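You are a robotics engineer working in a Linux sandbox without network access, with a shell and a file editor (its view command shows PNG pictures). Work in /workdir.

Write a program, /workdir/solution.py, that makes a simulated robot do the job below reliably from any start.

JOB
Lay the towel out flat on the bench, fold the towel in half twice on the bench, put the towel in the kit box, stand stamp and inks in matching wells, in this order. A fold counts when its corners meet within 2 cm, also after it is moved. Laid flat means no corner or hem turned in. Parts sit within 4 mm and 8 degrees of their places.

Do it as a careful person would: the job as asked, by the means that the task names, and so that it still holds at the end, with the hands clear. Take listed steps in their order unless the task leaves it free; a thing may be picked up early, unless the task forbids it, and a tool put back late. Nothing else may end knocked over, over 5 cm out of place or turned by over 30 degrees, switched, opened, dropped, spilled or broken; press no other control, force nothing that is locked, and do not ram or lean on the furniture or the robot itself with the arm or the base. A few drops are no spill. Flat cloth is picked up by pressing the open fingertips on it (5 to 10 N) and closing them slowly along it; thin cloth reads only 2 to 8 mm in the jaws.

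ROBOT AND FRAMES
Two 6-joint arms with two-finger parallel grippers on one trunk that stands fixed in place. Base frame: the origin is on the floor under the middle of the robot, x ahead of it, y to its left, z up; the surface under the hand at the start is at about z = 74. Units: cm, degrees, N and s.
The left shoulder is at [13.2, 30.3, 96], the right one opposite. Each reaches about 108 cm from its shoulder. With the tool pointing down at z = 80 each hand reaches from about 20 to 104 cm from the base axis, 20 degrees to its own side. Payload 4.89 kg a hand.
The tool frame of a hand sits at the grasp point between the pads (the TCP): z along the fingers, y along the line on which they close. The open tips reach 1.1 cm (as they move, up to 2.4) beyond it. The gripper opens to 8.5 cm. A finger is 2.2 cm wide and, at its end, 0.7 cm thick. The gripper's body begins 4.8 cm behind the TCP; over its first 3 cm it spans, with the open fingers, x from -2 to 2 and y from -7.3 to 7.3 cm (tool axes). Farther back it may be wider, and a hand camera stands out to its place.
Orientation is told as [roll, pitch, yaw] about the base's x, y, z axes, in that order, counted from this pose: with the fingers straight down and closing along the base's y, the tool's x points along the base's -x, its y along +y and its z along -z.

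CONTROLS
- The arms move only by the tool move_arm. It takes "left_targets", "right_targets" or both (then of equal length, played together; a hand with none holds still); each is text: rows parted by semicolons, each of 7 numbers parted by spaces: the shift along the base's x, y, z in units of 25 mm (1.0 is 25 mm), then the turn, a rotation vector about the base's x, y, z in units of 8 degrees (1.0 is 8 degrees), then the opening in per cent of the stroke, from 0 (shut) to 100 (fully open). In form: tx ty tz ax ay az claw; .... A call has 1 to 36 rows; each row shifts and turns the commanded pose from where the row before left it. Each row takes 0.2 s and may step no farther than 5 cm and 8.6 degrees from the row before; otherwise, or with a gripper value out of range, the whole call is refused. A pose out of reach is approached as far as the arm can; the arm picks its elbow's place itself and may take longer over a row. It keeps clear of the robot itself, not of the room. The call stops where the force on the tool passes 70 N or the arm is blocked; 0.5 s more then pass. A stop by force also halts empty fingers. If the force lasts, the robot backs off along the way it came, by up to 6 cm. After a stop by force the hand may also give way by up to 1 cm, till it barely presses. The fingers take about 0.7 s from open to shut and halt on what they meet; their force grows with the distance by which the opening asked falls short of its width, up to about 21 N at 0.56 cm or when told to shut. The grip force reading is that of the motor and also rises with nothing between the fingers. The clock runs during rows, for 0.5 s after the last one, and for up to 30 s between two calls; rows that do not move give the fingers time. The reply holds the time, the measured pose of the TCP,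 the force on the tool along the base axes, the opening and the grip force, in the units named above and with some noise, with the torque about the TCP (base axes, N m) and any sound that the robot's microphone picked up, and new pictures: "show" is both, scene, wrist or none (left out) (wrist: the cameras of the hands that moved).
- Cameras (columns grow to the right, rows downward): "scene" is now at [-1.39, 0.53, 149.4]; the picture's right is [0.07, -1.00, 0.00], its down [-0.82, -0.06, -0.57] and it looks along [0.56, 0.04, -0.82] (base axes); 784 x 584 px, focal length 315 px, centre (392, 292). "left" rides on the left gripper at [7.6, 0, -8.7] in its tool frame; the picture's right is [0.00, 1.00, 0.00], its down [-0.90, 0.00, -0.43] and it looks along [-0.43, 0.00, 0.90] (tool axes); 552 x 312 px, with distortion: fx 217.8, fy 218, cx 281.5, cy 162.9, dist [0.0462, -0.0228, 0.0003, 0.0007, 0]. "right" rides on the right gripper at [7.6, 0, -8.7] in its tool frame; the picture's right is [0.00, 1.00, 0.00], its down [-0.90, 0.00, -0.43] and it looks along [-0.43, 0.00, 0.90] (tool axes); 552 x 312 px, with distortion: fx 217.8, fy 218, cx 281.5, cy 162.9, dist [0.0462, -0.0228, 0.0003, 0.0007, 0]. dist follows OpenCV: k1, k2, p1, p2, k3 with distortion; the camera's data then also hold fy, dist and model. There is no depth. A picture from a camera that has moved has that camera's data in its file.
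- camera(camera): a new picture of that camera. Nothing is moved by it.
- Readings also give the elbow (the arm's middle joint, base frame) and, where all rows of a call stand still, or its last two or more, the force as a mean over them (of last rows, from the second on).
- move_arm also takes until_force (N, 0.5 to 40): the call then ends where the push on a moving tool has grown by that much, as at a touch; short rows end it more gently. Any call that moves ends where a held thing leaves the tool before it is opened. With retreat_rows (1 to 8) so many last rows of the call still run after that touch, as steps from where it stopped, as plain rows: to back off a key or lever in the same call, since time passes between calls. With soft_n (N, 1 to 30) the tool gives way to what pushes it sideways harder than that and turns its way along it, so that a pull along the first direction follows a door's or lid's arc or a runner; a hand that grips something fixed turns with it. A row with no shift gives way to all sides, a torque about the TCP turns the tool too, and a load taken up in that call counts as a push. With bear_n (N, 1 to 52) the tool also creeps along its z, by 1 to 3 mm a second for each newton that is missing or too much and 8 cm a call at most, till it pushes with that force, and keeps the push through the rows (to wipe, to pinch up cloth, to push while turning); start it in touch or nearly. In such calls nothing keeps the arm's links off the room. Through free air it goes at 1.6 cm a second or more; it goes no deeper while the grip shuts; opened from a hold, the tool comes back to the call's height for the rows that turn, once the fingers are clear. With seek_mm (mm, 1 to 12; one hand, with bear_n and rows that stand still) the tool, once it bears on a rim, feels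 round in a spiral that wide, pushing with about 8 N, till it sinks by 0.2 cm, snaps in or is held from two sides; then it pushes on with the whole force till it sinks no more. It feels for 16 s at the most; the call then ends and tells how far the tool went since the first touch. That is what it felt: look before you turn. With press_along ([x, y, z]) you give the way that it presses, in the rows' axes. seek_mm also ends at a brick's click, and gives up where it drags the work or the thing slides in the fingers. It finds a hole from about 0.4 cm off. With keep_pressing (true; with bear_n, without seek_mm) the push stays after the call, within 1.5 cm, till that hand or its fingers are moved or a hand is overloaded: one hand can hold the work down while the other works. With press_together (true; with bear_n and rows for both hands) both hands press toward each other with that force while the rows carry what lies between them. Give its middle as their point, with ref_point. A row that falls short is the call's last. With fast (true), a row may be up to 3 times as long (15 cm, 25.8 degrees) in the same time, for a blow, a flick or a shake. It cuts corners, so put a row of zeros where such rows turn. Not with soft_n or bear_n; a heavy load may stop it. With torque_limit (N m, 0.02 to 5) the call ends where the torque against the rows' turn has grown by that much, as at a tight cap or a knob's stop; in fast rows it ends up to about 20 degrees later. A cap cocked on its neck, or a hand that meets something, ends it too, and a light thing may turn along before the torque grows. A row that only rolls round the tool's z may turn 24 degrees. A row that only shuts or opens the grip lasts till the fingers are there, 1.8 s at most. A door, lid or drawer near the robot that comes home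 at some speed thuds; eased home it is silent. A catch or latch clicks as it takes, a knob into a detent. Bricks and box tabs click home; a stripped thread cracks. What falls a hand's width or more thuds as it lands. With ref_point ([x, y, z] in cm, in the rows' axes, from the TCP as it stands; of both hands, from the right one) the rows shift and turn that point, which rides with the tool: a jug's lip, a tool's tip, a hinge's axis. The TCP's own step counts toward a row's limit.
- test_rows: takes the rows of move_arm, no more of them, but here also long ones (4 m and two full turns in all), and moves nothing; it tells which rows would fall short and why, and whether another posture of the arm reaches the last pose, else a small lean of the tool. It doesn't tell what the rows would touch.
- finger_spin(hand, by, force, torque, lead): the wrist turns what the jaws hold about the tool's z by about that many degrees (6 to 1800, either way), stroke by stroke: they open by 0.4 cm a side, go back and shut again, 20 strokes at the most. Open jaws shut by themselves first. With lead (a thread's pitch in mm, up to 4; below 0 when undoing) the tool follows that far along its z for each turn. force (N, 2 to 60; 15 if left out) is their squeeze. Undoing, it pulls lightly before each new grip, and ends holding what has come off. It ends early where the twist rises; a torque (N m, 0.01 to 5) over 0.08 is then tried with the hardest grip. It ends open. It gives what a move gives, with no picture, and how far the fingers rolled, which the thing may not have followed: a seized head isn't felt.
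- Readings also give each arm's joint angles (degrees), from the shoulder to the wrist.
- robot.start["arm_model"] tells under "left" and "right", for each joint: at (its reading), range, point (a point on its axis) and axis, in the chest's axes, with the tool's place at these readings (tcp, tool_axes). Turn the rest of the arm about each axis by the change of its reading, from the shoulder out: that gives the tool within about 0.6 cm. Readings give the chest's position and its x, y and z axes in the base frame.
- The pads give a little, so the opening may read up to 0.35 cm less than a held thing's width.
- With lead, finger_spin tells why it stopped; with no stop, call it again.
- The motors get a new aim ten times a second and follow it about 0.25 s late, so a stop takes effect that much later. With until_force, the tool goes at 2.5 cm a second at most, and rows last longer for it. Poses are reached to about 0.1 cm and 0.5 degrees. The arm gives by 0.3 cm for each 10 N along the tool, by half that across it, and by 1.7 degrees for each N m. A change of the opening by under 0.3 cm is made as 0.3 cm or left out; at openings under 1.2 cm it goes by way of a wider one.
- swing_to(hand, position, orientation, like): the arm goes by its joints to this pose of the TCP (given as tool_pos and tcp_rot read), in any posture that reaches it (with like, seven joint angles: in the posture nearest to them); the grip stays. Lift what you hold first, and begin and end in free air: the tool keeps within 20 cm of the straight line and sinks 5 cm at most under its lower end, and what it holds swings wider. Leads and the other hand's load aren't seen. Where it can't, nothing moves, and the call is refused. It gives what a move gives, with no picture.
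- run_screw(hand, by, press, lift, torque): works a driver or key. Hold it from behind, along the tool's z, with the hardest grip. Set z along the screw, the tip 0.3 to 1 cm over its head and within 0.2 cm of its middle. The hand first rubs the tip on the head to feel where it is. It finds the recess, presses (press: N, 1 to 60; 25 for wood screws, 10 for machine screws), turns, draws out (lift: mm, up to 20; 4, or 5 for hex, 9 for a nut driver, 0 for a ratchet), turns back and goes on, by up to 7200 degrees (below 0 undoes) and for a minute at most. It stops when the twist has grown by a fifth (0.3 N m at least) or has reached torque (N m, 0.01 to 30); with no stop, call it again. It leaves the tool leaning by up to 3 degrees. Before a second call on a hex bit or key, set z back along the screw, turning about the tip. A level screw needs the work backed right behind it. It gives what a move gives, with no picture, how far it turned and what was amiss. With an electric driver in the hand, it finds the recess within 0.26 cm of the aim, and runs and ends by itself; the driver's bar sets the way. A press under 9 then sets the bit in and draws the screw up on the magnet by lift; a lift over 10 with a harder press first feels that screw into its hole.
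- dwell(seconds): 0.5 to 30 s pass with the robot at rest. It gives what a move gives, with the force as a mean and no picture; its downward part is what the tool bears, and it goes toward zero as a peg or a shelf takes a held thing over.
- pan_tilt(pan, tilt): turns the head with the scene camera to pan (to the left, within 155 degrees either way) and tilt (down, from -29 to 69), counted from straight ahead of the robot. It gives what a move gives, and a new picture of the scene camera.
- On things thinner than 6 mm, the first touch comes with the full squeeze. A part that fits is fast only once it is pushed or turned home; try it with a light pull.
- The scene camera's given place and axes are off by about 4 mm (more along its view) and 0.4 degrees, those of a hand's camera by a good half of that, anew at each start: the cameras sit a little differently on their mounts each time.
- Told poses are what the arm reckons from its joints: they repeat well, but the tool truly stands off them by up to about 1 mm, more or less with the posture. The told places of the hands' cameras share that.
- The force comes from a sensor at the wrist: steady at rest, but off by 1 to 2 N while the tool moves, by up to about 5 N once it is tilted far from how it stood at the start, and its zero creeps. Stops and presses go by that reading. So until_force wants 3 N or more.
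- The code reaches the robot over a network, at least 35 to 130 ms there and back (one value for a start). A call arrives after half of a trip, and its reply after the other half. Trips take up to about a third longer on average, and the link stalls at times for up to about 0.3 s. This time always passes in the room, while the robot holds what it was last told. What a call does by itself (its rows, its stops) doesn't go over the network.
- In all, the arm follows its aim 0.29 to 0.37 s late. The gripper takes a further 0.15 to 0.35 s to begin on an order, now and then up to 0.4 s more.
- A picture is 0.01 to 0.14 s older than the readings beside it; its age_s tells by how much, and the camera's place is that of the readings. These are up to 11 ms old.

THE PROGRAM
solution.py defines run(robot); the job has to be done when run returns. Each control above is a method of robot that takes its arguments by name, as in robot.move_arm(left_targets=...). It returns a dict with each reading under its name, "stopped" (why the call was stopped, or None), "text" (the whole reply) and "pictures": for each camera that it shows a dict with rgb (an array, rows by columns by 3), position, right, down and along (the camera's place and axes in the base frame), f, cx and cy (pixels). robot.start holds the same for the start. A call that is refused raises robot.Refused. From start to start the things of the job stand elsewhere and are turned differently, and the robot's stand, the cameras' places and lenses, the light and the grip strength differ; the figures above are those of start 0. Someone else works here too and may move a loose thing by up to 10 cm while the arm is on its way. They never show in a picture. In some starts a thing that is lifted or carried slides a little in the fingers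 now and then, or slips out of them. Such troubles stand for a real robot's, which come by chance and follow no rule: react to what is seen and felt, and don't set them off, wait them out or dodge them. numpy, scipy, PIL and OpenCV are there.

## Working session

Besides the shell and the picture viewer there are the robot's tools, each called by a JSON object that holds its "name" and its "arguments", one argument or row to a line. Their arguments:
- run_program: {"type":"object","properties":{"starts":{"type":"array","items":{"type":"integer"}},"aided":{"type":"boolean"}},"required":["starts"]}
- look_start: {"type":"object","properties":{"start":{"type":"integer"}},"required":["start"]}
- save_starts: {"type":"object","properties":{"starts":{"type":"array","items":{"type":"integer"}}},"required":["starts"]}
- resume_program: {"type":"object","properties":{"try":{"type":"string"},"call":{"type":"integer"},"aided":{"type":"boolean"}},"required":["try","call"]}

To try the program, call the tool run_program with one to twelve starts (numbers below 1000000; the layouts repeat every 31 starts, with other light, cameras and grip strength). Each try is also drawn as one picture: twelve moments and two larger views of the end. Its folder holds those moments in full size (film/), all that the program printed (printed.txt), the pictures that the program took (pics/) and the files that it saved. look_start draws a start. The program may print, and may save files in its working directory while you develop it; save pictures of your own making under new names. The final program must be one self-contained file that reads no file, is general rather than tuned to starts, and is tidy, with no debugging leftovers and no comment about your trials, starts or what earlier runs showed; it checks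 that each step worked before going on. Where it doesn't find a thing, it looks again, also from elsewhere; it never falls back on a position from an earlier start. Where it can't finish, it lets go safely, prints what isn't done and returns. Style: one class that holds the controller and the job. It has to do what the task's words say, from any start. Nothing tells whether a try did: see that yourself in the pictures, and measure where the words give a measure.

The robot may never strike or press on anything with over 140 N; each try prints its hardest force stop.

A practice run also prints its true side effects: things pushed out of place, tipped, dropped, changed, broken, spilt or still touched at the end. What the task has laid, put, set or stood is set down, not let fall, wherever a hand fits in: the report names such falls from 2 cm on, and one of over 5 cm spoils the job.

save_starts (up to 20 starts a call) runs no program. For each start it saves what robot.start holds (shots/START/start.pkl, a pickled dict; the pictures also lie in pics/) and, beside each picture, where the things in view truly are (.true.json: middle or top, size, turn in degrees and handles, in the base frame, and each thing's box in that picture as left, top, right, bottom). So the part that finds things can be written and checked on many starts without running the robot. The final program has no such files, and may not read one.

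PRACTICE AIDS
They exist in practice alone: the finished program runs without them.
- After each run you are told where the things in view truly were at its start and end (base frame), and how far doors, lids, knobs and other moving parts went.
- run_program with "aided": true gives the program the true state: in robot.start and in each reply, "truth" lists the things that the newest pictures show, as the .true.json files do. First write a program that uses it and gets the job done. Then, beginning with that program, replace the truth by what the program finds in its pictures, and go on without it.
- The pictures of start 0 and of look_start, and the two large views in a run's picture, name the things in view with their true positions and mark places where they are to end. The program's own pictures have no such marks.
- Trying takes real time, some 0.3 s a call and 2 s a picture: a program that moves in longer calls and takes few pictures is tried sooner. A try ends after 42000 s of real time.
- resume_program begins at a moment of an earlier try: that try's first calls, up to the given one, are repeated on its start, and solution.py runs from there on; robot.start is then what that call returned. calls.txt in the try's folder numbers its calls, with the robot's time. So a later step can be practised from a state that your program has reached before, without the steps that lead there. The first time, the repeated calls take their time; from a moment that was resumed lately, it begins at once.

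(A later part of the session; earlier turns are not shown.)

```bash
cd /workdir; R=$(ls -d runs/* | tail -1); ls $R; dev/pl.sh $R | sed -E 's/ \[[-0-9.,]*\] F/ F/g' | grep -v -e above -e touch;  python3 dev/mont.py tmp/a.png 3 1 $(ls $R/pics/*left.png | tail -n 6)
```

```text
calls.txt
film
film.png
log.txt
pics
printed.txt
solution.py
[32s t=86.3] pinch l:[58.58,47.47,76.57] F[-1.2,-0.8,5.2] w0.0 g3.8 r:[63.98,2.88,76.57] F[-1.6,-0.8,6.7] w0.0 g5.5 None
rel [-0.1  0.3 -2.5] [ 1.6 -0.9 -2.5]
[37s t=90.6] up l:[28.03,45.43,113.74] F[-0.1,-0.1,-0.6] w0.0 g3.9 r:[27.94,2.37,113.63] F[0.5,0.3,0.2] w0.0 g5.5 None
   TOWEL  {'top_z': 76.1,[[36.3,47.8,75.7],[37.0,1.2,74.3],[65.8,2.1,74.6],[59.1,47.9,74.9]],open: 0.84}
[40s t=93.1] stretch l:[28.02,49.03,113.97] F[-0.1,-0.6,-0.2] w0.0 g3.7 r:[28.08,-0.92,113.97] F[0.2,0.7,0.0] w0.0 g5.6 None
   TOWEL  {'top_z': 76.1,[[36.3,47.8,75.7],[37.0,1.2,74.3],[65.8,2.1,74.6],[59.1,47.9,74.9]],open: 0.84}
[43s t=98.8] lay l:[70.05,48.69,76.87] F[-0.5,-0.4,0.4] w0.0 g4.1 r:[70.02,-0.6,76.91] F[-0.1,0.0,0.2] w0.0 g5.2 None
   TOWEL  {'top_z': 76.1,[[36.3,47.8,75.7],[37.0,1.2,74.3],[65.8,2.1,74.6],[59.1,47.9,74.9]],open: 0.84}
[44s t=100.4] open l:[70.04,48.81,76.88] F[-0.8,-0.6,0.3] w2.99 g0.0 r:[70.04,-0.62,76.86] F[-0.1,0.0,0.2] w2.99 g0.0 None
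[47s t=104.1] look l:[46.98,23.93,112.01] F[-0.6,0.0,-0.6] w8.53 g0.0 r:[49.99,-14.97,99.96] F[0.2,0.2,0.2] w2.99 g0.0 None
   TOWEL  {'top_z': 76.1,[[36.3,47.8,75.7],[37.0,1.2,74.3],[65.8,2.1,74.6],[59.1,47.9,74.9]],open: 0.84}
[64s t=115.0] pinch l:[58.46,46.69,76.58] F[0.2,-0.2,2.5] w0.24 g29.3 r:[64.88,3.06,76.56] F[-0.8,1.0,6.5] w0.17 g22.3 None
rel [-0.1  0.7 -1.1] [ 0.  -0.4 -0.9]
[82s t=121.3] fold1 l:[37.84,46.71,76.72] F[0.1,-0.6,4.5] w0.24 g29.7 r:[38.38,2.35,76.86] F[-0.3,-0.5,5.1] w0.17 g21.9 None
   TOWEL  {'top_z': 77.8,[[31.2,43.5,77.8],[39.2,1.3,74.2],[38.4,2.0,75.9],[37.8,47.4,75.6]],open: 0.42}
[91s t=123.7] open l:[37.74,46.65,76.72] F[-0.4,-0.5,0.6] w2.96 g0.0 r:[38.36,2.36,76.94] F[0.3,0.2,0.7] w2.96 g0.0 None
[97s t=127.2] look l:[38.96,23.97,111.96] F[-0.1,-0.7,-0.4] w8.53 g0.1 r:[49.98,-15.07,99.74] F[0.0,0.7,-0.2] w2.96 g0.1 None
   TOWEL  {'top_z': 78.0,[[30.6,43.8,78.0],[38.2,1.2,74.3],[38.7,1.8,75.6],[39.3,47.3,75.8]],open: 0.41}
[123s t=136.6] pinch l:[42.07,45.7,76.69] F[-0.7,-1.3,6.8] w0.27 g37.6 r:[49.95,-15.05,99.76] F[0.2,0.3,0.1] w2.96 g0.0 None
   TOWEL  {'top_z': 77.7,[[30.1,44.7,77.5],[38.7,2.0,74.3],[39.2,2.7,75.7],[38.5,47.6,77.7]],open: 0.41}
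[140s t=140.1] fold2a l:[43.5,25.13,89.71] F[-0.8,-0.5,0.0] w0.27 g37.0 r:[49.96,-15.04,99.75] F[0.3,0.2,0.2] w2.96 g0.1 None
   TOWEL  {'top_z': 89.1,[[36.3,30.3,79.6],[38.7,2.0,74.3],[39.2,2.7,75.6],[41.2,23.8,88.4]],open: 0.26}
[159s t=143.8] fold2b l:[45.04,4.45,77.52] F[-0.8,-0.1,1.9] w0.27 g37.5 r:[49.96,-15.04,99.76] F[0.3,0.2,0.1] w2.96 g0.2 None
   TOWEL  {'top_z': 77.9,[[42.2,8.1,77.0],[39.0,1.7,74.3],[39.6,2.2,75.0],[42.5,2.0,77.6]],open: 0.19}
[164s t=145.3] open l:[45.04,4.47,77.41] F[-0.5,-0.5,0.3] w3.37 g0.0 r:[49.96,-15.04,99.75] F[0.1,0.2,0.1] w2.96 g0.0 None
[170s t=148.3] look l:[38.97,14.04,112.02] F[-0.3,-0.5,-0.4] w8.53 g0.1 r:[50.02,-15.03,100.02] F[0.2,0.0,0.4] w2.96 g0.1 None
   TOWEL  {'top_z': 78.2,[[41.8,8.7,76.9],[39.0,1.7,74.3],[39.5,2.3,75.1],[41.9,-0.2,76.0]],open: 0.2}
```

View /workdir/tmp/a.png

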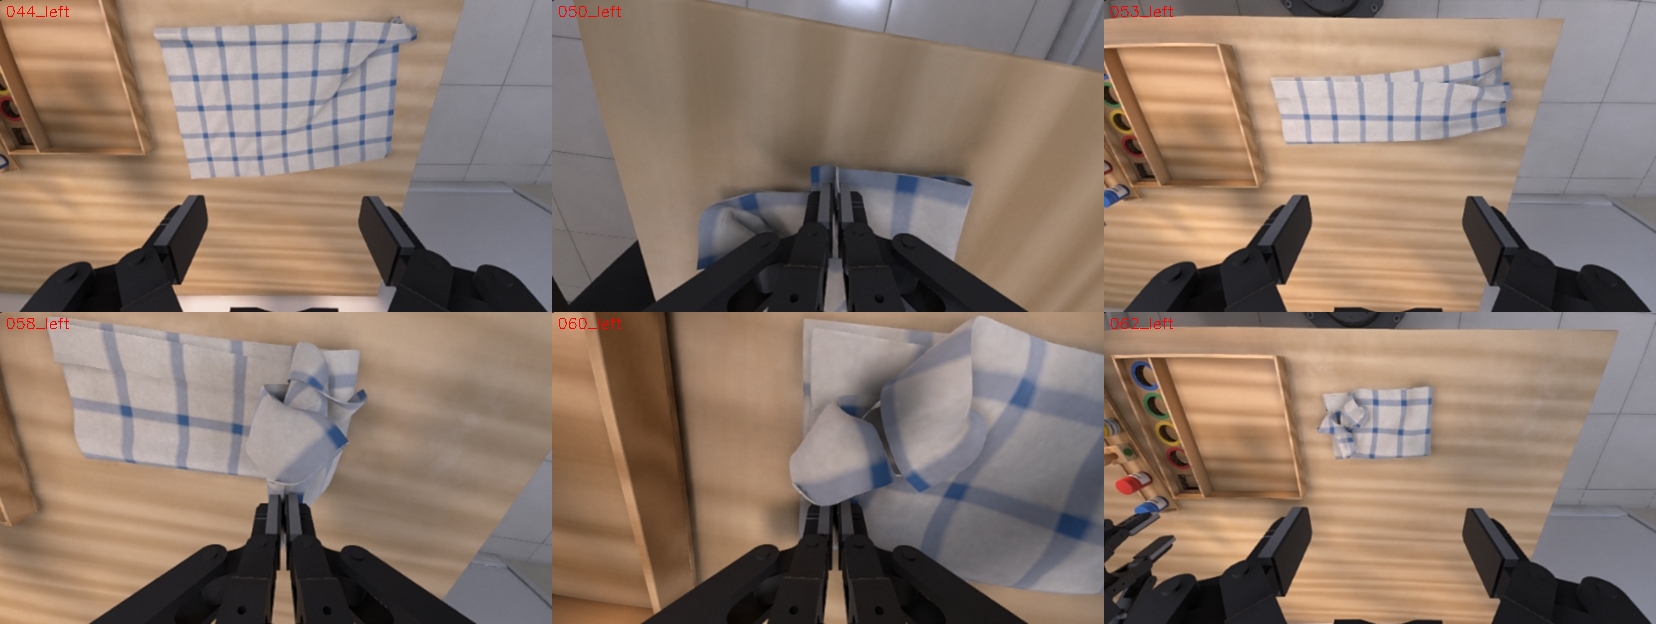

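```bash
cd /workdir/dev && cat >> vis.py <<'EOF'
def shot(s):
    d=pickle.load(open(f'/workdir/shots/{s}/start.pkl','rb')); T={}
    for c in ['scene','left','right']:
        for t in json.load(open(f'/workdir/shots/{s}/pics/000_{c}.true.json'))['things']:
            T[t['name']+('_top' if 'top' in t else '')]=t
    return d,T
EOF
python3 -c "
from vis import *
ims=[]
for s in range(40):
    d,T=shot(s); bx,by,_=T['bench_top']['top']
    out=f'{s:2d}'
    for cam in ['left','scene']:
        a=top(d['pictures'][cam],bx-40,bx+20,by+22,by+78,res=0.4)
        f=cv2.GaussianBlur(a.astype(np.float32),(0,0),0.7)+3
        c=np.log(f[...,0]/f[...,2])
        X,Y=np.meshgrid(np.arange(bx+20,bx-40,-.4),np.arange(by+78,by+22,-.4),indexing='ij')
        r=np.hypot(X-T['towel']['centre'][0]-1,Y-T['towel']['centre'][1])
        w=(r>20)&(f.max(2)>100)&(X<bx-5); t=(r<3.5)&(f.max(2)>90)
        out+=f' | {cam} wood {np.round(np.percentile(c[w],[3,50,97]),2)} V{np.median(f[w][:,0]):.0f} towel {np.round(np.percentile(c[t],[50,90]),2) if t.sum()>20 else None}'
        if cam=='left':
            cm=cv2.applyColorMap(np.clip((c+0.3)/1.1*255,0,255).astype(np.uint8),cv2.COLORMAP_TURBO)
            ims.append(np.hstack([a[:150,:140,::-1],cm[:150,:140]]))
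    print(out)
mont(ims[:36],'../tmp/a.png',6)
"
```

```text
 0 | left wood [0.26 0.32 0.38] V185 towel [-0.03  0.01] | scene wood [-0.2   0.31  0.4 ] V215 towel [-0.05 -0.  ]
 1 | left wood [0.21 0.37 0.47] V191 towel [0.01 0.08] | scene wood [0.3  0.41 0.52] V215 towel [0.11 0.19]
 2 | left wood [0.24 0.33 0.4 ] V227 towel [0.05 0.08] | scene wood [-0.55  0.18  0.35] V248 towel [0.04 0.18]
 3 | left wood [0.25 0.32 0.39] V206 towel [-0.03  0.02] | scene wood [0.26 0.32 0.39] V210 towel [-0.04  0.01]
 4 | left wood [0.32 0.46 0.54] V180 towel [0.09 0.13] | scene wood [0.35 0.47 0.56] V212 towel [0.09 0.16]
 5 | left wood [0.24 0.34 0.43] V219 towel [-0.14 -0.02] | scene wood [0.33 0.42 0.51] V228 towel [0.05 0.1 ]
 6 | left wood [0.22 0.31 0.41] V185 towel None | scene wood [0.28 0.36 0.44] V206 towel [0.   0.02]
 7 | left wood [0.28 0.33 0.39] V215 towel [-0.09  0.  ] | scene wood [0.19 0.31 0.39] V233 towel [-0.09 -0.02]
 8 | left wood [0.32 0.38 0.44] V207 towel [-0.    0.03] | scene wood [0.3  0.41 0.5 ] V183 towel [-0.02  0.04]
 9 | left wood [0.26 0.32 0.41] V165 towel None | scene wood [0.35 0.41 0.49] V171 towel [0.01 0.08]
10 | left wood [0.08 0.23 0.31] V257 towel [-0.05 -0.02] | scene wood [0.23 0.32 0.39] V237 towel [-0.    0.03]
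11 | left wood [0.21 0.27 0.36] V210 towel [-0.03  0.02] | scene wood [0.01 0.37 0.49] V207 towel [0.06 0.13]
12 | left wood [0.2  0.27 0.35] V167 towel [-0.09 -0.06] | scene wood [-0.55  0.32  0.42] V197 towel [-0.02  0.02]
13 | left wood [0.14 0.2  0.28] V192 towel [-0.13 -0.11] | scene wood [-0.48  0.02  0.32] V177 towel [-0.1  -0.06]
14 | left wood [0.23 0.29 0.37] V201 towel [-0.05 -0.02] | scene wood [-0.62  0.22  0.33] V201 towel [-0.08 -0.06]
15 | left wood [0.18 0.3  0.38] V164 towel [-0.19 -0.07] | scene wood [0.29 0.38 0.47] V124 towel [0.   0.03]
16 | left wood [0.17 0.23 0.32] V198 towel [-0.08 -0.03] | scene wood [0.15 0.21 0.29] V208 towel [-0.05  0.12]
17 | left wood [0.19 0.32 0.41] V197 towel [0.01 0.05] | scene wood [0.21 0.29 0.38] V231 towel [-0.01  0.02]
18 | left wood [0.32 0.4  0.49] V169 towel [0.07 0.09] | scene wood [-0.47  0.34  0.44] V196 towel [0.01 0.05]
19 | left wood [0.24 0.3  0.37] V165 towel [-0.04 -0.02] | scene wood [0.3  0.35 0.42] V210 towel [-0.02  0.02]
20 | left wood [0.21 0.27 0.34] V166 towel [-0.05 -0.02] | scene wood [0.18 0.25 0.32] V177 towel [-0.07 -0.02]
21 | left wood [0.27 0.33 0.41] V204 towel [-0.02 -0.  ] | scene wood [-0.63  0.31  0.4 ] V217 towel [-0.07 -0.03]
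22 | left wood [0.2  0.25 0.33] V161 towel [-0.06 -0.03] | scene wood [0.16 0.22 0.3 ] V169 towel [-0.1  -0.07]
23 | left wood [0.2  0.26 0.34] V188 towel [-0.09 -0.03] | scene wood [-0.79  0.24  0.34] V201 towel [-0.13 -0.04]
24 | left wood [0.21 0.31 0.39] V152 towel [0.02 0.07] | scene wood [0.29 0.35 0.42] V217 towel [0.07 0.15]
25 | left wood [0.22 0.36 0.46] V204 towel [0.04 0.1 ] | scene wood [0.31 0.39 0.49] V228 towel [0.06 0.12]
26 | left wood [0.21 0.31 0.41] V171 towel [-0.09 -0.05] | scene wood [0.26 0.35 0.44] V212 towel [-0.03  0.11]
27 | left wood [0.18 0.26 0.35] V172 towel [-0.12 -0.09] | scene wood [0.18 0.27 0.35] V160 towel [-0.11 -0.09]
28 | left wood [0.17 0.28 0.36] V198 towel [-0.13 -0.08] | scene wood [0.21 0.31 0.39] V181 towel [-0.14 -0.08]
29 | left wood [0.21 0.3  0.38] V182 towel [-0.01  0.04] | scene wood [0.22 0.28 0.35] V216 towel [-0.06  0.  ]
30 | left wood [0.18 0.25 0.33] V241 towel [-0.18 -0.09] | scene wood [0.31 0.38 0.46] V207 towel [0.   0.08]
31 | left wood [0.22 0.31 0.4 ] V181 towel [-0.1  -0.05] | scene wood [-0.18  0.27  0.37] V230 towel [-0.18 -0.07]
32 | left wood [0.24 0.29 0.38] V200 towel [-0.02  0.02] | scene wood [0.23 0.29 0.37] V234 towel [-0.04  0.05]
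33 | left wood [0.18 0.27 0.35] V182 towel [-0.03  0.01] | scene wood [-0.76  0.19  0.28] V193 towel [-0.1  -0.05]
34 | left wood [0.27 0.37 0.47] V233 towel [0.02 0.05] | scene wood [0.11 0.23 0.33] V254 towel [-0.14 -0.07]
35 | left wood [0.25 0.37 0.47] V223 towel [0.04 0.13] | scene wood [0.24 0.32 0.43] V222 towel [0.   0.11]
36 | left wood [0.18 0.33 0.42] V242 towel [-0.01  0.1 ] | scene wood [0.26 0.35 0.45] V236 towel [0.03 0.09]
37 | left wood [0.24 0.33 0.5 ] V187 towel [-0.09 -0.04] | scene wood [0.24 0.34 0.5 ] V168 towel [-0.05 -0.01]
38 | left wood [0.23 0.3  0.37] V196 towel [-0.08 -0.05] | scene wood [0.24 0.32 0.4 ] V207 towel [-0.07 -0.04]
39 | left wood [0.18 0.24 0.28] V198 towel [-0.08 -0.07] | scene wood [-0.17  0.27  0.34] V224 towel [-0.08 -0.03]
```

View /workdir/tmp/a.png

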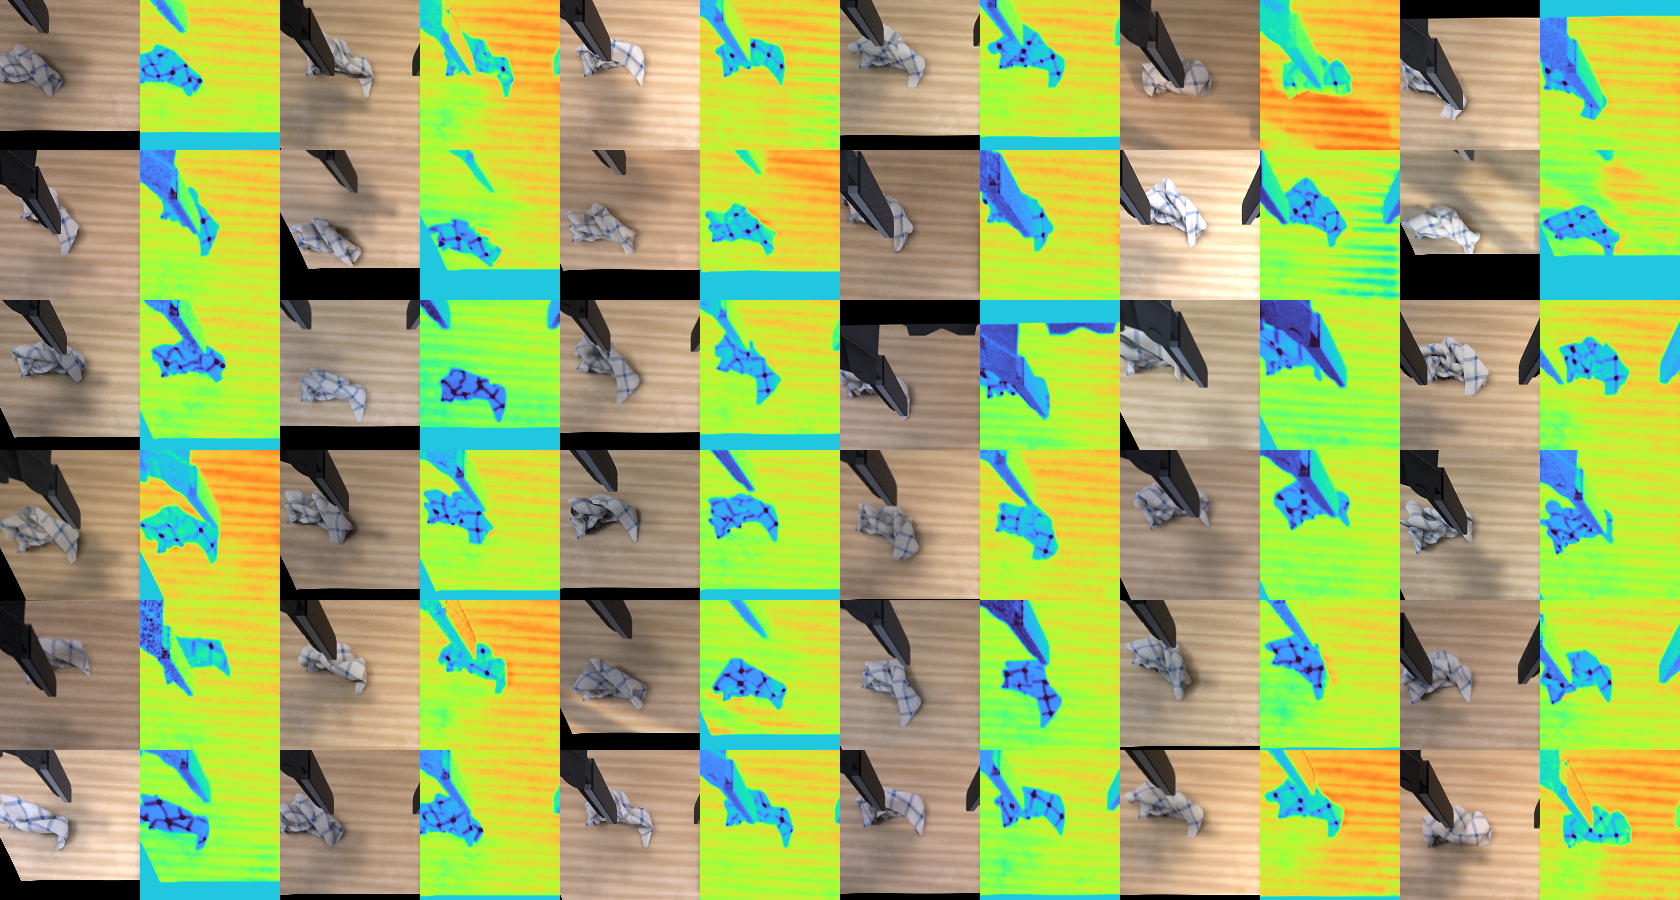

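```bash
cd /workdir && cat > dev/e5.py <<'EOF'
def run(robot):
    b=B(robot)
    pickle.dump(b.truth,open('truth.pkl','wb'))
    s=np.array(b.truth['dot stamp']['centre']); k=np.array(b.truth['kit box']['centre'])
    L=b.pos('left')
    b.path({'left':[([62,L[1]+5,122],)],'right':[([s[0]-3,s[1]+5,106],)]},show='both')
    b.go('right',[s[0]+6,s[1],90],show='wrist',step=3)
    b.go('right',[s[0],s[1],86],show='wrist',step=2)
    b.go('right',[s[0],s[1]+6,86],rpy(0,0,90),show='wrist')
    b.go('right',[s[0],s[1],86],show='wrist',step=2)
    b.go('right',[s[0],s[1]-8,81],rpy(35,0,0)*rpy(0,0,90),show='wrist',step=2)
    b.path({'right':[([s[0],s[1]-8,88],),([k[0],k[1]-6,88],rpy(0,0,90))]},show='wrist',step=2)
    b.go('right',[k[0]+10,k[1]-5,83],show='wrist',step=2)
    b.go('right',[k[0]+10,k[1]-11,86],show='wrist',step=2)
    b.go('right',[k[0],k[1]-3,102],show='wrist',step=2)
EOF
cat dev/base.py dev/e5.py > solution.py
```

```text
(no output)
```

{"name": "run_program", "arguments": {
  "starts": [3,6,10,13,17,24],
  "aided": true
}}

```text
start 3: the program ran to its end; ended at 22 s after 10 calls; force stops 0; side effects: none; picture: runs/007_start3/film.png
truly, at the start (base frame, cm): towel middle [79.0, 38.4, 76.7], its own corners [[74.9, 51.4, 74.1], [85.2, 40.2, 74.1], [67.4, 31.9, 74.1], [78.8, 51.9, 77.3]], 17% lying open; bench top [82.3, -19.5, 74.0], turned -90.0 degrees; kit box top [58.8, -11.2, 74.5], turned -90.0 degrees; dot stamp middle [59.2, -36.7, 77.8], turned 178.0 degrees; red ink pot middle [67.3, -35.8, 76.9], turned -55.0 degrees; yellow ink pot middle [53.2, -38.3, 76.9], turned -82.0 degrees; green ink pot middle [46.7, -39.2, 76.9], turned -82.0 degrees; blue ink pot middle [72.8, -35.6, 76.9], turned -82.0 degrees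; ink tray middle [59.8, -37.4, 74.5], turned -82.0 degrees; kit box middle [58.8, -14.5, 75.8], turned -90.0 degrees
truly, at the end (base frame, cm): towel middle [79.0, 38.4, 76.7], its own corners [[74.9, 51.4, 74.1], [85.2, 40.2, 74.1], [67.4, 31.9, 74.1], [78.8, 51.9, 77.3]], 17% lying open; bench top [82.3, -19.5, 74.0], turned -90.0 degrees; kit box top [58.8, -11.2, 74.5], turned -90.0 degrees; dot stamp middle [59.2, -36.7, 77.8], turned 178.0 degrees; red ink pot middle [67.3, -35.8, 76.9], turned -55.0 degrees; yellow ink pot middle [53.2, -38.3, 76.9], turned -82.0 degrees; green ink pot middle [46.7, -39.2, 76.9], turned -82.0 degrees; blue ink pot middle [72.8, -35.6, 76.9], turned -82.0 degrees; kit box middle [58.8, -14.5, 75.8], turned -90.0 degrees; ink tray middle [59.8, -37.4, 74.5], turned -82.0 degrees

start 6: the program ran to its end; ended at 22 s after 10 calls; force stops 0; side effects: none; picture: runs/007_start6/film.png
truly, at the start (base frame, cm): towel middle [79.7, 32.9, 76.8], its own corners [[80.4, 46.1, 74.1], [85.2, 31.4, 74.1], [64.9, 29.6, 74.1], [82.0, 40.7, 78.9]], 17% lying open; bench top [87.3, -24.5, 74.0], turned -90.0 degrees; kit box top [63.8, -16.2, 74.5], turned -90.0 degrees; dot stamp middle [67.1, -43.4, 77.6], turned -81.0 degrees; red ink pot middle [74.3, -41.4, 76.9], turned -80.0 degrees; yellow ink pot middle [61.3, -43.8, 76.9], turned -80.0 degrees; green ink pot middle [54.8, -45.0, 76.9], turned -80.0 degrees; blue ink pot middle [80.8, -40.2, 76.9], turned -80.0 degrees; ink tray middle [67.8, -42.6, 74.5], turned -80.0 degrees; kit box middle [63.8, -19.5, 75.8], turned -90.0 degrees
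truly, at the end (base frame, cm): towel middle [79.7, 32.9, 76.8], its own corners [[80.4, 46.1, 74.1], [85.2, 31.4, 74.1], [64.9, 29.6, 74.1], [82.0, 40.7, 78.9]], 17% lying open; bench top [87.3, -24.5, 74.0], turned -90.0 degrees; kit box top [63.8, -16.2, 74.5], turned -90.0 degrees; dot stamp middle [67.1, -43.4, 77.6], turned -81.0 degrees; red ink pot middle [74.3, -41.4, 76.9], turned -80.0 degrees; yellow ink pot middle [61.3, -43.8, 76.9], turned -80.0 degrees; green ink pot middle [54.8, -45.0, 76.9], turned -80.0 degrees; blue ink pot middle [80.8, -40.2, 76.9], turned -80.0 degrees; kit box middle [63.8, -19.5, 75.8], turned -90.0 degrees; ink tray middle [67.8, -42.6, 74.5], turned -80.0 degrees

start 10: the program ran to its end; ended at 22 s after 10 calls; force stops 0; side effects: none; picture: runs/007_start10/film.png
truly, at the start (base frame, cm): towel middle [85.7, 27.0, 76.7], its own corners [[83.1, 39.9, 74.1], [91.9, 27.6, 74.1], [73.6, 20.6, 74.1], [87.4, 39.4, 76.0]], 18% lying open; bench top [92.3, -29.5, 74.0], turned -90.0 degrees; kit box top [68.8, -21.2, 74.5], turned -90.0 degrees; dot stamp middle [69.6, -46.9, 77.6], turned 172.0 degrees; red ink pot middle [76.1, -47.9, 76.9], turned -98.0 degrees; yellow ink pot middle [63.0, -46.0, 76.9], turned -98.0 degrees; green ink pot middle [56.5, -45.0, 76.9], turned -98.0 degrees; blue ink pot middle [82.6, -48.8, 76.9], turned -98.0 degrees; kit box middle [68.8, -24.5, 75.8], turned -90.0 degrees; ink tray middle [69.6, -46.9, 74.5], turned -98.0 degrees
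truly, at the end (base frame, cm): towel middle [85.7, 27.0, 76.7], its own corners [[83.1, 39.9, 74.1], [91.9, 27.6, 74.1], [73.6, 20.6, 74.1], [87.4, 39.4, 76.0]], 18% lying open; bench top [92.3, -29.5, 74.0], turned -90.0 degrees; kit box top [68.8, -21.2, 74.5], turned -90.0 degrees; dot stamp middle [69.6, -46.9, 77.6], turned 172.0 degrees; red ink pot middle [76.1, -47.9, 76.9], turned -98.0 degrees; yellow ink pot middle [63.0, -46.0, 76.9], turned -98.0 degrees; green ink pot middle [56.5, -45.0, 76.9], turned -98.0 degrees; blue ink pot middle [82.6, -48.8, 76.9], turned -98.0 degrees; kit box middle [68.8, -24.5, 75.8], turned -90.0 degrees; ink tray middle [69.6, -46.9, 74.5], turned -98.0 degrees

start 13: the program ran to its end; ended at 22 s after 10 calls; force stops 0; side effects: none; picture: runs/007_start13/film.png
truly, at the start (base frame, cm): towel middle [46.3, 68.1, 76.6], its own corners [[41.5, 80.5, 74.1], [52.8, 69.6, 74.1], [33.2, 57.7, 74.1], [46.9, 77.6, 78.0]], 17% lying open; bench top [62.3, 10.5, 74.0], turned -90.0 degrees; kit box top [38.8, 18.8, 74.5], turned -90.0 degrees; dot stamp middle [41.3, -6.8, 77.6], turned 175.0 degrees; red ink pot middle [47.9, -7.4, 76.9], turned -95.0 degrees; yellow ink pot middle [34.5, -5.0, 76.9], turned -176.0 degrees; green ink pot middle [28.2, -5.7, 76.9], turned -95.0 degrees; blue ink pot middle [54.5, -7.9, 76.9], turned -95.0 degrees; kit box middle [38.8, 15.5, 75.8], turned -90.0 degrees; ink tray middle [41.3, -6.8, 74.5], turned -95.0 degrees
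truly, at the end (base frame, cm): towel middle [46.3, 68.1, 76.6], its own corners [[41.5, 80.5, 74.1], [52.8, 69.6, 74.1], [33.2, 57.7, 74.1], [46.9, 77.6, 78.0]], 17% lying open; bench top [62.3, 10.5, 74.0], turned -90.0 degrees; kit box top [38.8, 18.8, 74.5], turned -90.0 degrees; dot stamp middle [41.3, -6.8, 77.6], turned 175.0 degrees; red ink pot middle [47.9, -7.4, 76.9], turned -95.0 degrees; yellow ink pot middle [34.5, -5.0, 76.9], turned -176.0 degrees; green ink pot middle [28.2, -5.7, 76.9], turned -95.0 degrees; blue ink pot middle [54.5, -7.9, 76.9], turned -95.0 degrees; kit box middle [38.8, 15.5, 75.8], turned -90.0 degrees; ink tray middle [41.3, -6.8, 74.5], turned -95.0 degrees

start 17: the program ran to its end; ended at 22 s after 10 calls; force stops 0; side effects: none; picture: runs/007_start17/film.png
truly, at the start (base frame, cm): towel middle [94.3, 36.6, 76.5], its own corners [[89.0, 48.9, 74.2], [100.1, 38.1, 74.1], [84.3, 32.8, 74.1], [95.1, 47.9, 77.5]], 19% lying open; bench top [102.3, -19.5, 74.0], turned -90.0 degrees; kit box top [78.8, -11.2, 74.5], turned -90.0 degrees; dot stamp middle [82.3, -36.9, 77.6], turned 173.0 degrees; red ink pot middle [88.9, -37.7, 76.9], turned -97.0 degrees; yellow ink pot middle [75.8, -36.0, 76.9], turned -97.0 degrees; green ink pot middle [69.3, -35.2, 76.9], turned -97.0 degrees; blue ink pot middle [95.2, -37.4, 76.9], turned -163.0 degrees; ink tray middle [82.3, -36.9, 74.5], turned -97.0 degrees; kit box middle [78.8, -14.5, 75.8], turned -90.0 degrees
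truly, at the end (base frame, cm): towel middle [94.3, 36.6, 76.5], its own corners [[89.0, 48.9, 74.2], [100.1, 38.1, 74.1], [84.3, 32.8, 74.1], [95.1, 47.9, 77.5]], 19% lying open; bench top [102.3, -19.5, 74.0], turned -90.0 degrees; kit box top [78.8, -11.2, 74.5], turned -90.0 degrees; dot stamp middle [82.3, -36.9, 77.6], turned 173.0 degrees; red ink pot middle [88.9, -37.7, 76.9], turned -97.0 degrees; yellow ink pot middle [75.8, -36.0, 76.9], turned -97.0 degrees; green ink pot middle [69.3, -35.2, 76.9], turned -97.0 degrees; blue ink pot middle [95.2, -37.4, 76.9], turned -163.0 degrees; kit box middle [78.8, -14.5, 75.8], turned -90.0 degrees; ink tray middle [82.3, -36.9, 74.5], turned -97.0 degrees

start 24: the program ran to its end; ended at 22 s after 10 calls; force stops 0; side effects: none; picture: runs/007_start24/film.png
truly, at the start (base frame, cm): towel middle [92.6, 33.0, 76.5], its own corners [[83.5, 43.1, 74.1], [97.8, 35.4, 74.1], [86.5, 18.6, 74.1], [91.1, 41.8, 77.3]], 16% lying open; bench top [97.3, -24.5, 74.0], turned -90.0 degrees; kit box top [73.8, -16.2, 74.5], turned -90.0 degrees; dot stamp middle [74.7, -40.8, 77.6], turned 175.0 degrees; red ink pot middle [81.3, -41.4, 76.9], turned -95.0 degrees; yellow ink pot middle [68.1, -40.2, 76.9], turned -95.0 degrees; green ink pot middle [61.6, -39.5, 76.9], turned -95.0 degrees; blue ink pot middle [87.9, -42.1, 76.9], turned -95.0 degrees; kit box middle [73.8, -19.5, 75.8], turned -90.0 degrees; ink tray middle [74.7, -40.8, 74.5], turned -95.0 degrees
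truly, at the end (base frame, cm): towel middle [92.6, 33.0, 76.5], its own corners [[83.5, 43.1, 74.1], [97.8, 35.4, 74.1], [86.5, 18.6, 74.1], [91.1, 41.8, 77.3]], 16% lying open; bench top [97.3, -24.5, 74.0], turned -90.0 degrees; kit box top [73.8, -16.2, 74.5], turned -90.0 degrees; dot stamp middle [74.7, -40.8, 77.6], turned 175.0 degrees; red ink pot middle [81.3, -41.4, 76.9], turned -95.0 degrees; yellow ink pot middle [68.1, -40.2, 76.9], turned -95.0 degrees; green ink pot middle [61.6, -39.5, 76.9], turned -95.0 degrees; blue ink pot middle [87.9, -42.1, 76.9], turned -95.0 degrees; kit box middle [73.8, -19.5, 75.8], turned -90.0 degrees; ink tray middle [74.7, -40.8, 74.5], turned -95.0 degrees
```

```bash
cd /workdir; python3 dev/mont.py tmp/a.png 3 1 $(ls runs/007_start6/pics/*right.png | tail -n 10 | head -9)
```

```text
(no output)
```

View /workdir/tmp/a.png

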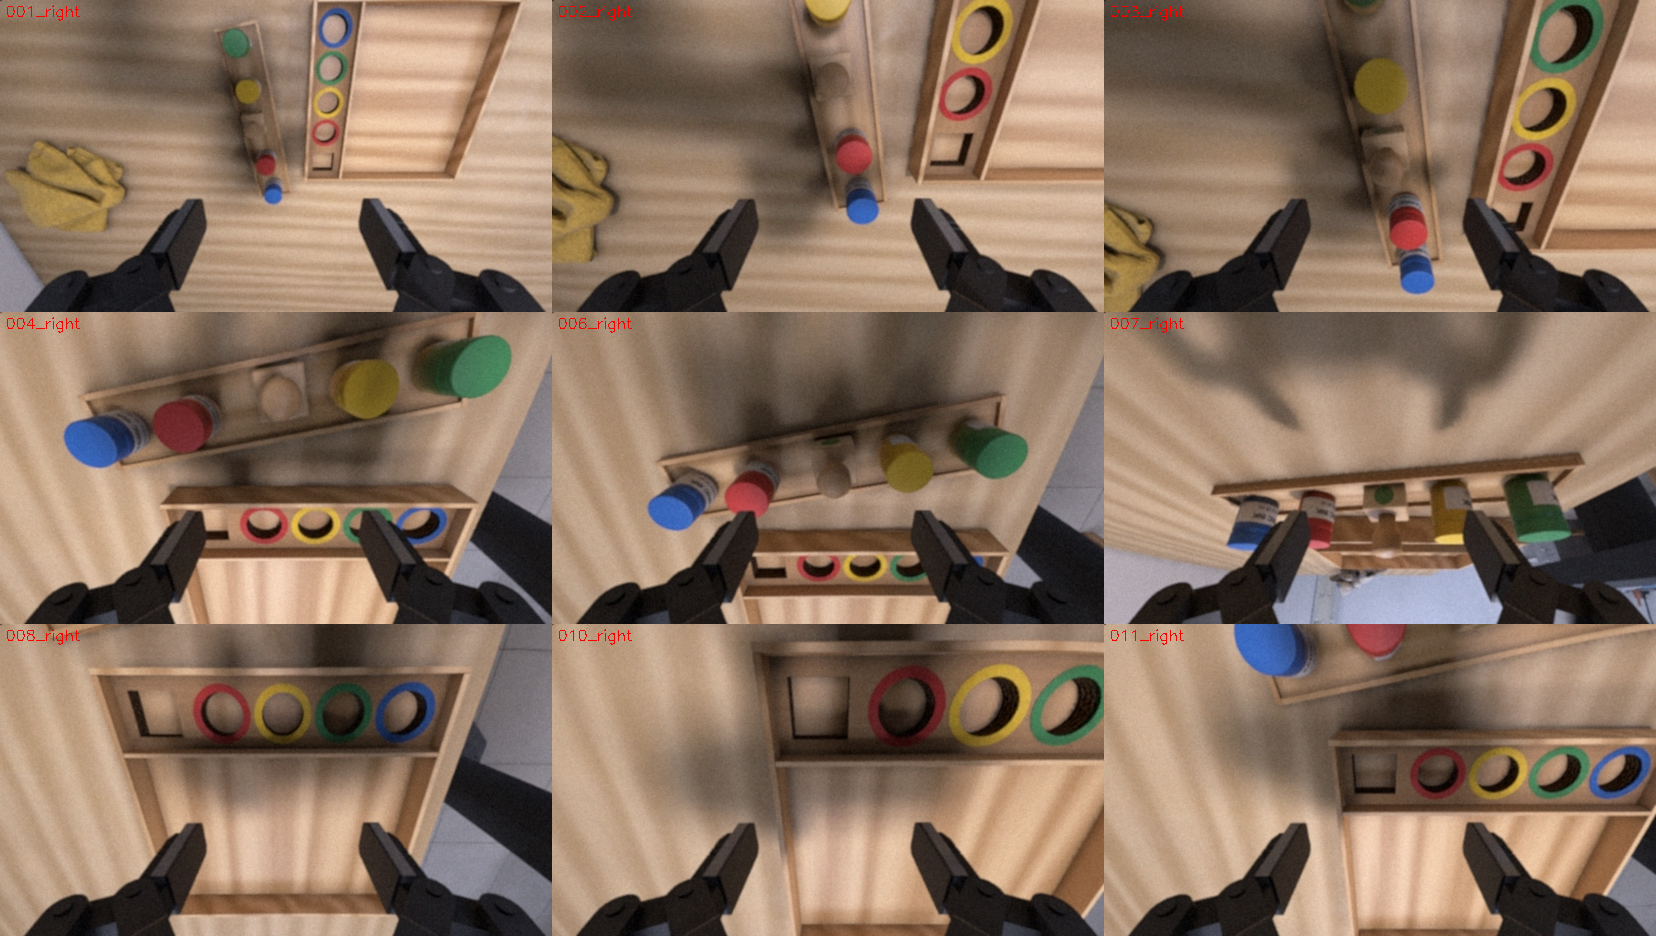

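```bash
cd /workdir/dev && cat > m1.py <<'EOF'
from vis import *
from scipy.optimize import least_squares
def hue_masks(a):
    f=cv2.GaussianBlur(a.astype(np.float32),(0,0),1)+3
    rg=np.log(f[...,0]/f[...,1]); gb=np.log(f[...,1]/f[...,2])
    return {'red':rg>0.48,'green':(rg<-0.2)&(gb>0.02),'blue':gb<-0.25,'yellow':(gb>0.55)&(rg<0.3)}
for s in [3,6,10,13,17,24]:
    R=f'../runs/007_start{s}'; T=pickle.load(open(R+'/truth.pkl','rb')); k=np.array(T['kit box']['centre'])
    fs=sorted(glob.glob(R+'/pics/*right.png'))
    obs={}
    for f in [fs[1],fs[2],fs[3]]+fs[7:]:
        p=load(f); a=top(p,k[0]-16,k[0]+16,k[1]-15,k[1]-6,z=76.5,res=.05)
        for c,m in hue_masks(a).items():
            cs,_=cv2.findContours(m.astype(np.uint8),cv2.RETR_EXTERNAL,cv2.CHAIN_APPROX_NONE)
            if not cs: continue
            q=max(cs,key=cv2.contourArea)
            (u,v),r=cv2.minEnclosingCircle(q)
            if cv2.contourArea(q)<.9*np.pi*r*r or r<30: continue
            M=cv2.moments(q); u,v=M['m10']/M['m00'],M['m01']/M['m00']
            obs.setdefault(c,[]).append((p['position'],np.array([k[0]+16-v*.05,k[1]-6-u*.05,76.5]),np.sqrt(M['m00']/np.pi)*.05))
    out=''
    for c,o in obs.items():
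        A=sum(np.eye(3)-np.outer(b-a,b-a)/((b-a)@(b-a)) for a,b,r in o); B=sum((np.eye(3)-np.outer(b-a,b-a)/((b-a)@(b-a)))@a for a,b,r in o)
        if len(o)>1: P=np.linalg.solve(A,B); out+=f' {c} {np.round(P-[k[0],k[1],0],2)} r{np.mean([r for a,b,r in o]):.2f}'
    print(s,out)
R='../runs/007_start17'; T=pickle.load(open(R+'/truth.pkl','rb')); k=np.array(T['kit box']['centre'])
fs=sorted(glob.glob(R+'/pics/*right.png'))
ims=[]
for f in fs[7:10]:
    a=top(load(f),k[0]+1,k[0]+16,k[1]-16,k[1]-5,z=76.7,res=.025)[:,:,::-1].copy()
    for i in range(16):
        cv2.line(a,(0,i*40),(8,i*40),(0,0,255)); cv2.putText(a,str(16-i),(10,i*40+4),0,.4,(0,0,255)); cv2.line(a,(i*40,0),(i*40,8),(0,0,255)); cv2.putText(a,str(-5-i),(i*40-8,20),0,.4,(0,0,255))
    ims.append(a)
r1=np.hstack(ims)
ims=[]
for s in [3,10,13,17,24]:
    R=f'../runs/007_start{s}'; T=pickle.load(open(R+'/truth.pkl','rb')); c=np.array(T['dot stamp']['centre'])
    p=load(sorted(glob.glob(R+'/pics/*right.png'))[6])
    Z,X=np.meshgrid(np.arange(82,73,-.025),np.arange(-3.3,3.3,.025)[:264],indexing='ij')
    uv=project(p,np.stack([X+c[0],X*0+c[1],Z],-1)).astype(np.float32)
    a=cv2.remap(p['rgb'],uv[...,0],uv[...,1],cv2.INTER_CUBIC)[:,:,::-1].copy()
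    for i in range(9): cv2.line(a,(0,i*40),(8,i*40),(0,0,255)); cv2.putText(a,str(82-i),(10,i*40+4),0,.4,(0,0,255))
    ims.append(a); print(p['position']-[c[0],c[1],0])
cv2.imwrite('../tmp/a.png',np.vstack([r1,np.hstack(ims)]))
EOF
python3 m1.py
```

```text
3  red [  5.37 -10.94  76.23] r2.55 green [ -5.53 -10.86  76.23] r2.45 blue [-10.93 -10.84  76.24] r2.47 yellow [-7.000e-02 -1.089e+01  7.623e+01] r2.57
6  red [  5.11 -10.92  76.33] r2.53 green [ -5.7  -10.97  76.2 ] r2.41 blue [-11.11 -11.    76.24] r2.48 yellow [ -0.25 -10.92  76.34] r2.52
10  red [  5.07 -10.78  76.5 ] r2.53 green [ -5.71 -10.81  76.52] r2.44 blue [-11.07 -10.87  76.58] r2.49 yellow [ -0.3  -10.78  76.52] r2.49
13  red [  5.47 -10.84  75.75] r2.47 green [ -5.38 -10.87  75.78] r2.41 blue [-10.75 -10.9   75.87] r2.46 yellow [ 6.000e-02 -1.085e+01  7.575e+01] r2.45
17  red [  5.   -10.88  76.38] r2.53 green [ -5.76 -10.97  76.26] r2.42 blue [-11.12 -10.98  76.32] r2.44 yellow [ -0.33 -10.9   76.41] r2.52
24  red [  5.12 -11.1   75.95] r2.51 green [ -5.74 -11.12  75.88] r2.38 blue [-11.14 -11.14  75.82] r2.45 yellow [ -0.32 -11.06  75.91] r2.49
[-1.000e-02 -1.929e+01  8.391e+01]
[-6.000e-02 -1.923e+01  8.390e+01]
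[-4.000e-02 -1.932e+01  8.390e+01]
[-6.000e-02 -1.931e+01  8.400e+01]
[-8.000e-02 -1.928e+01  8.385e+01]
```

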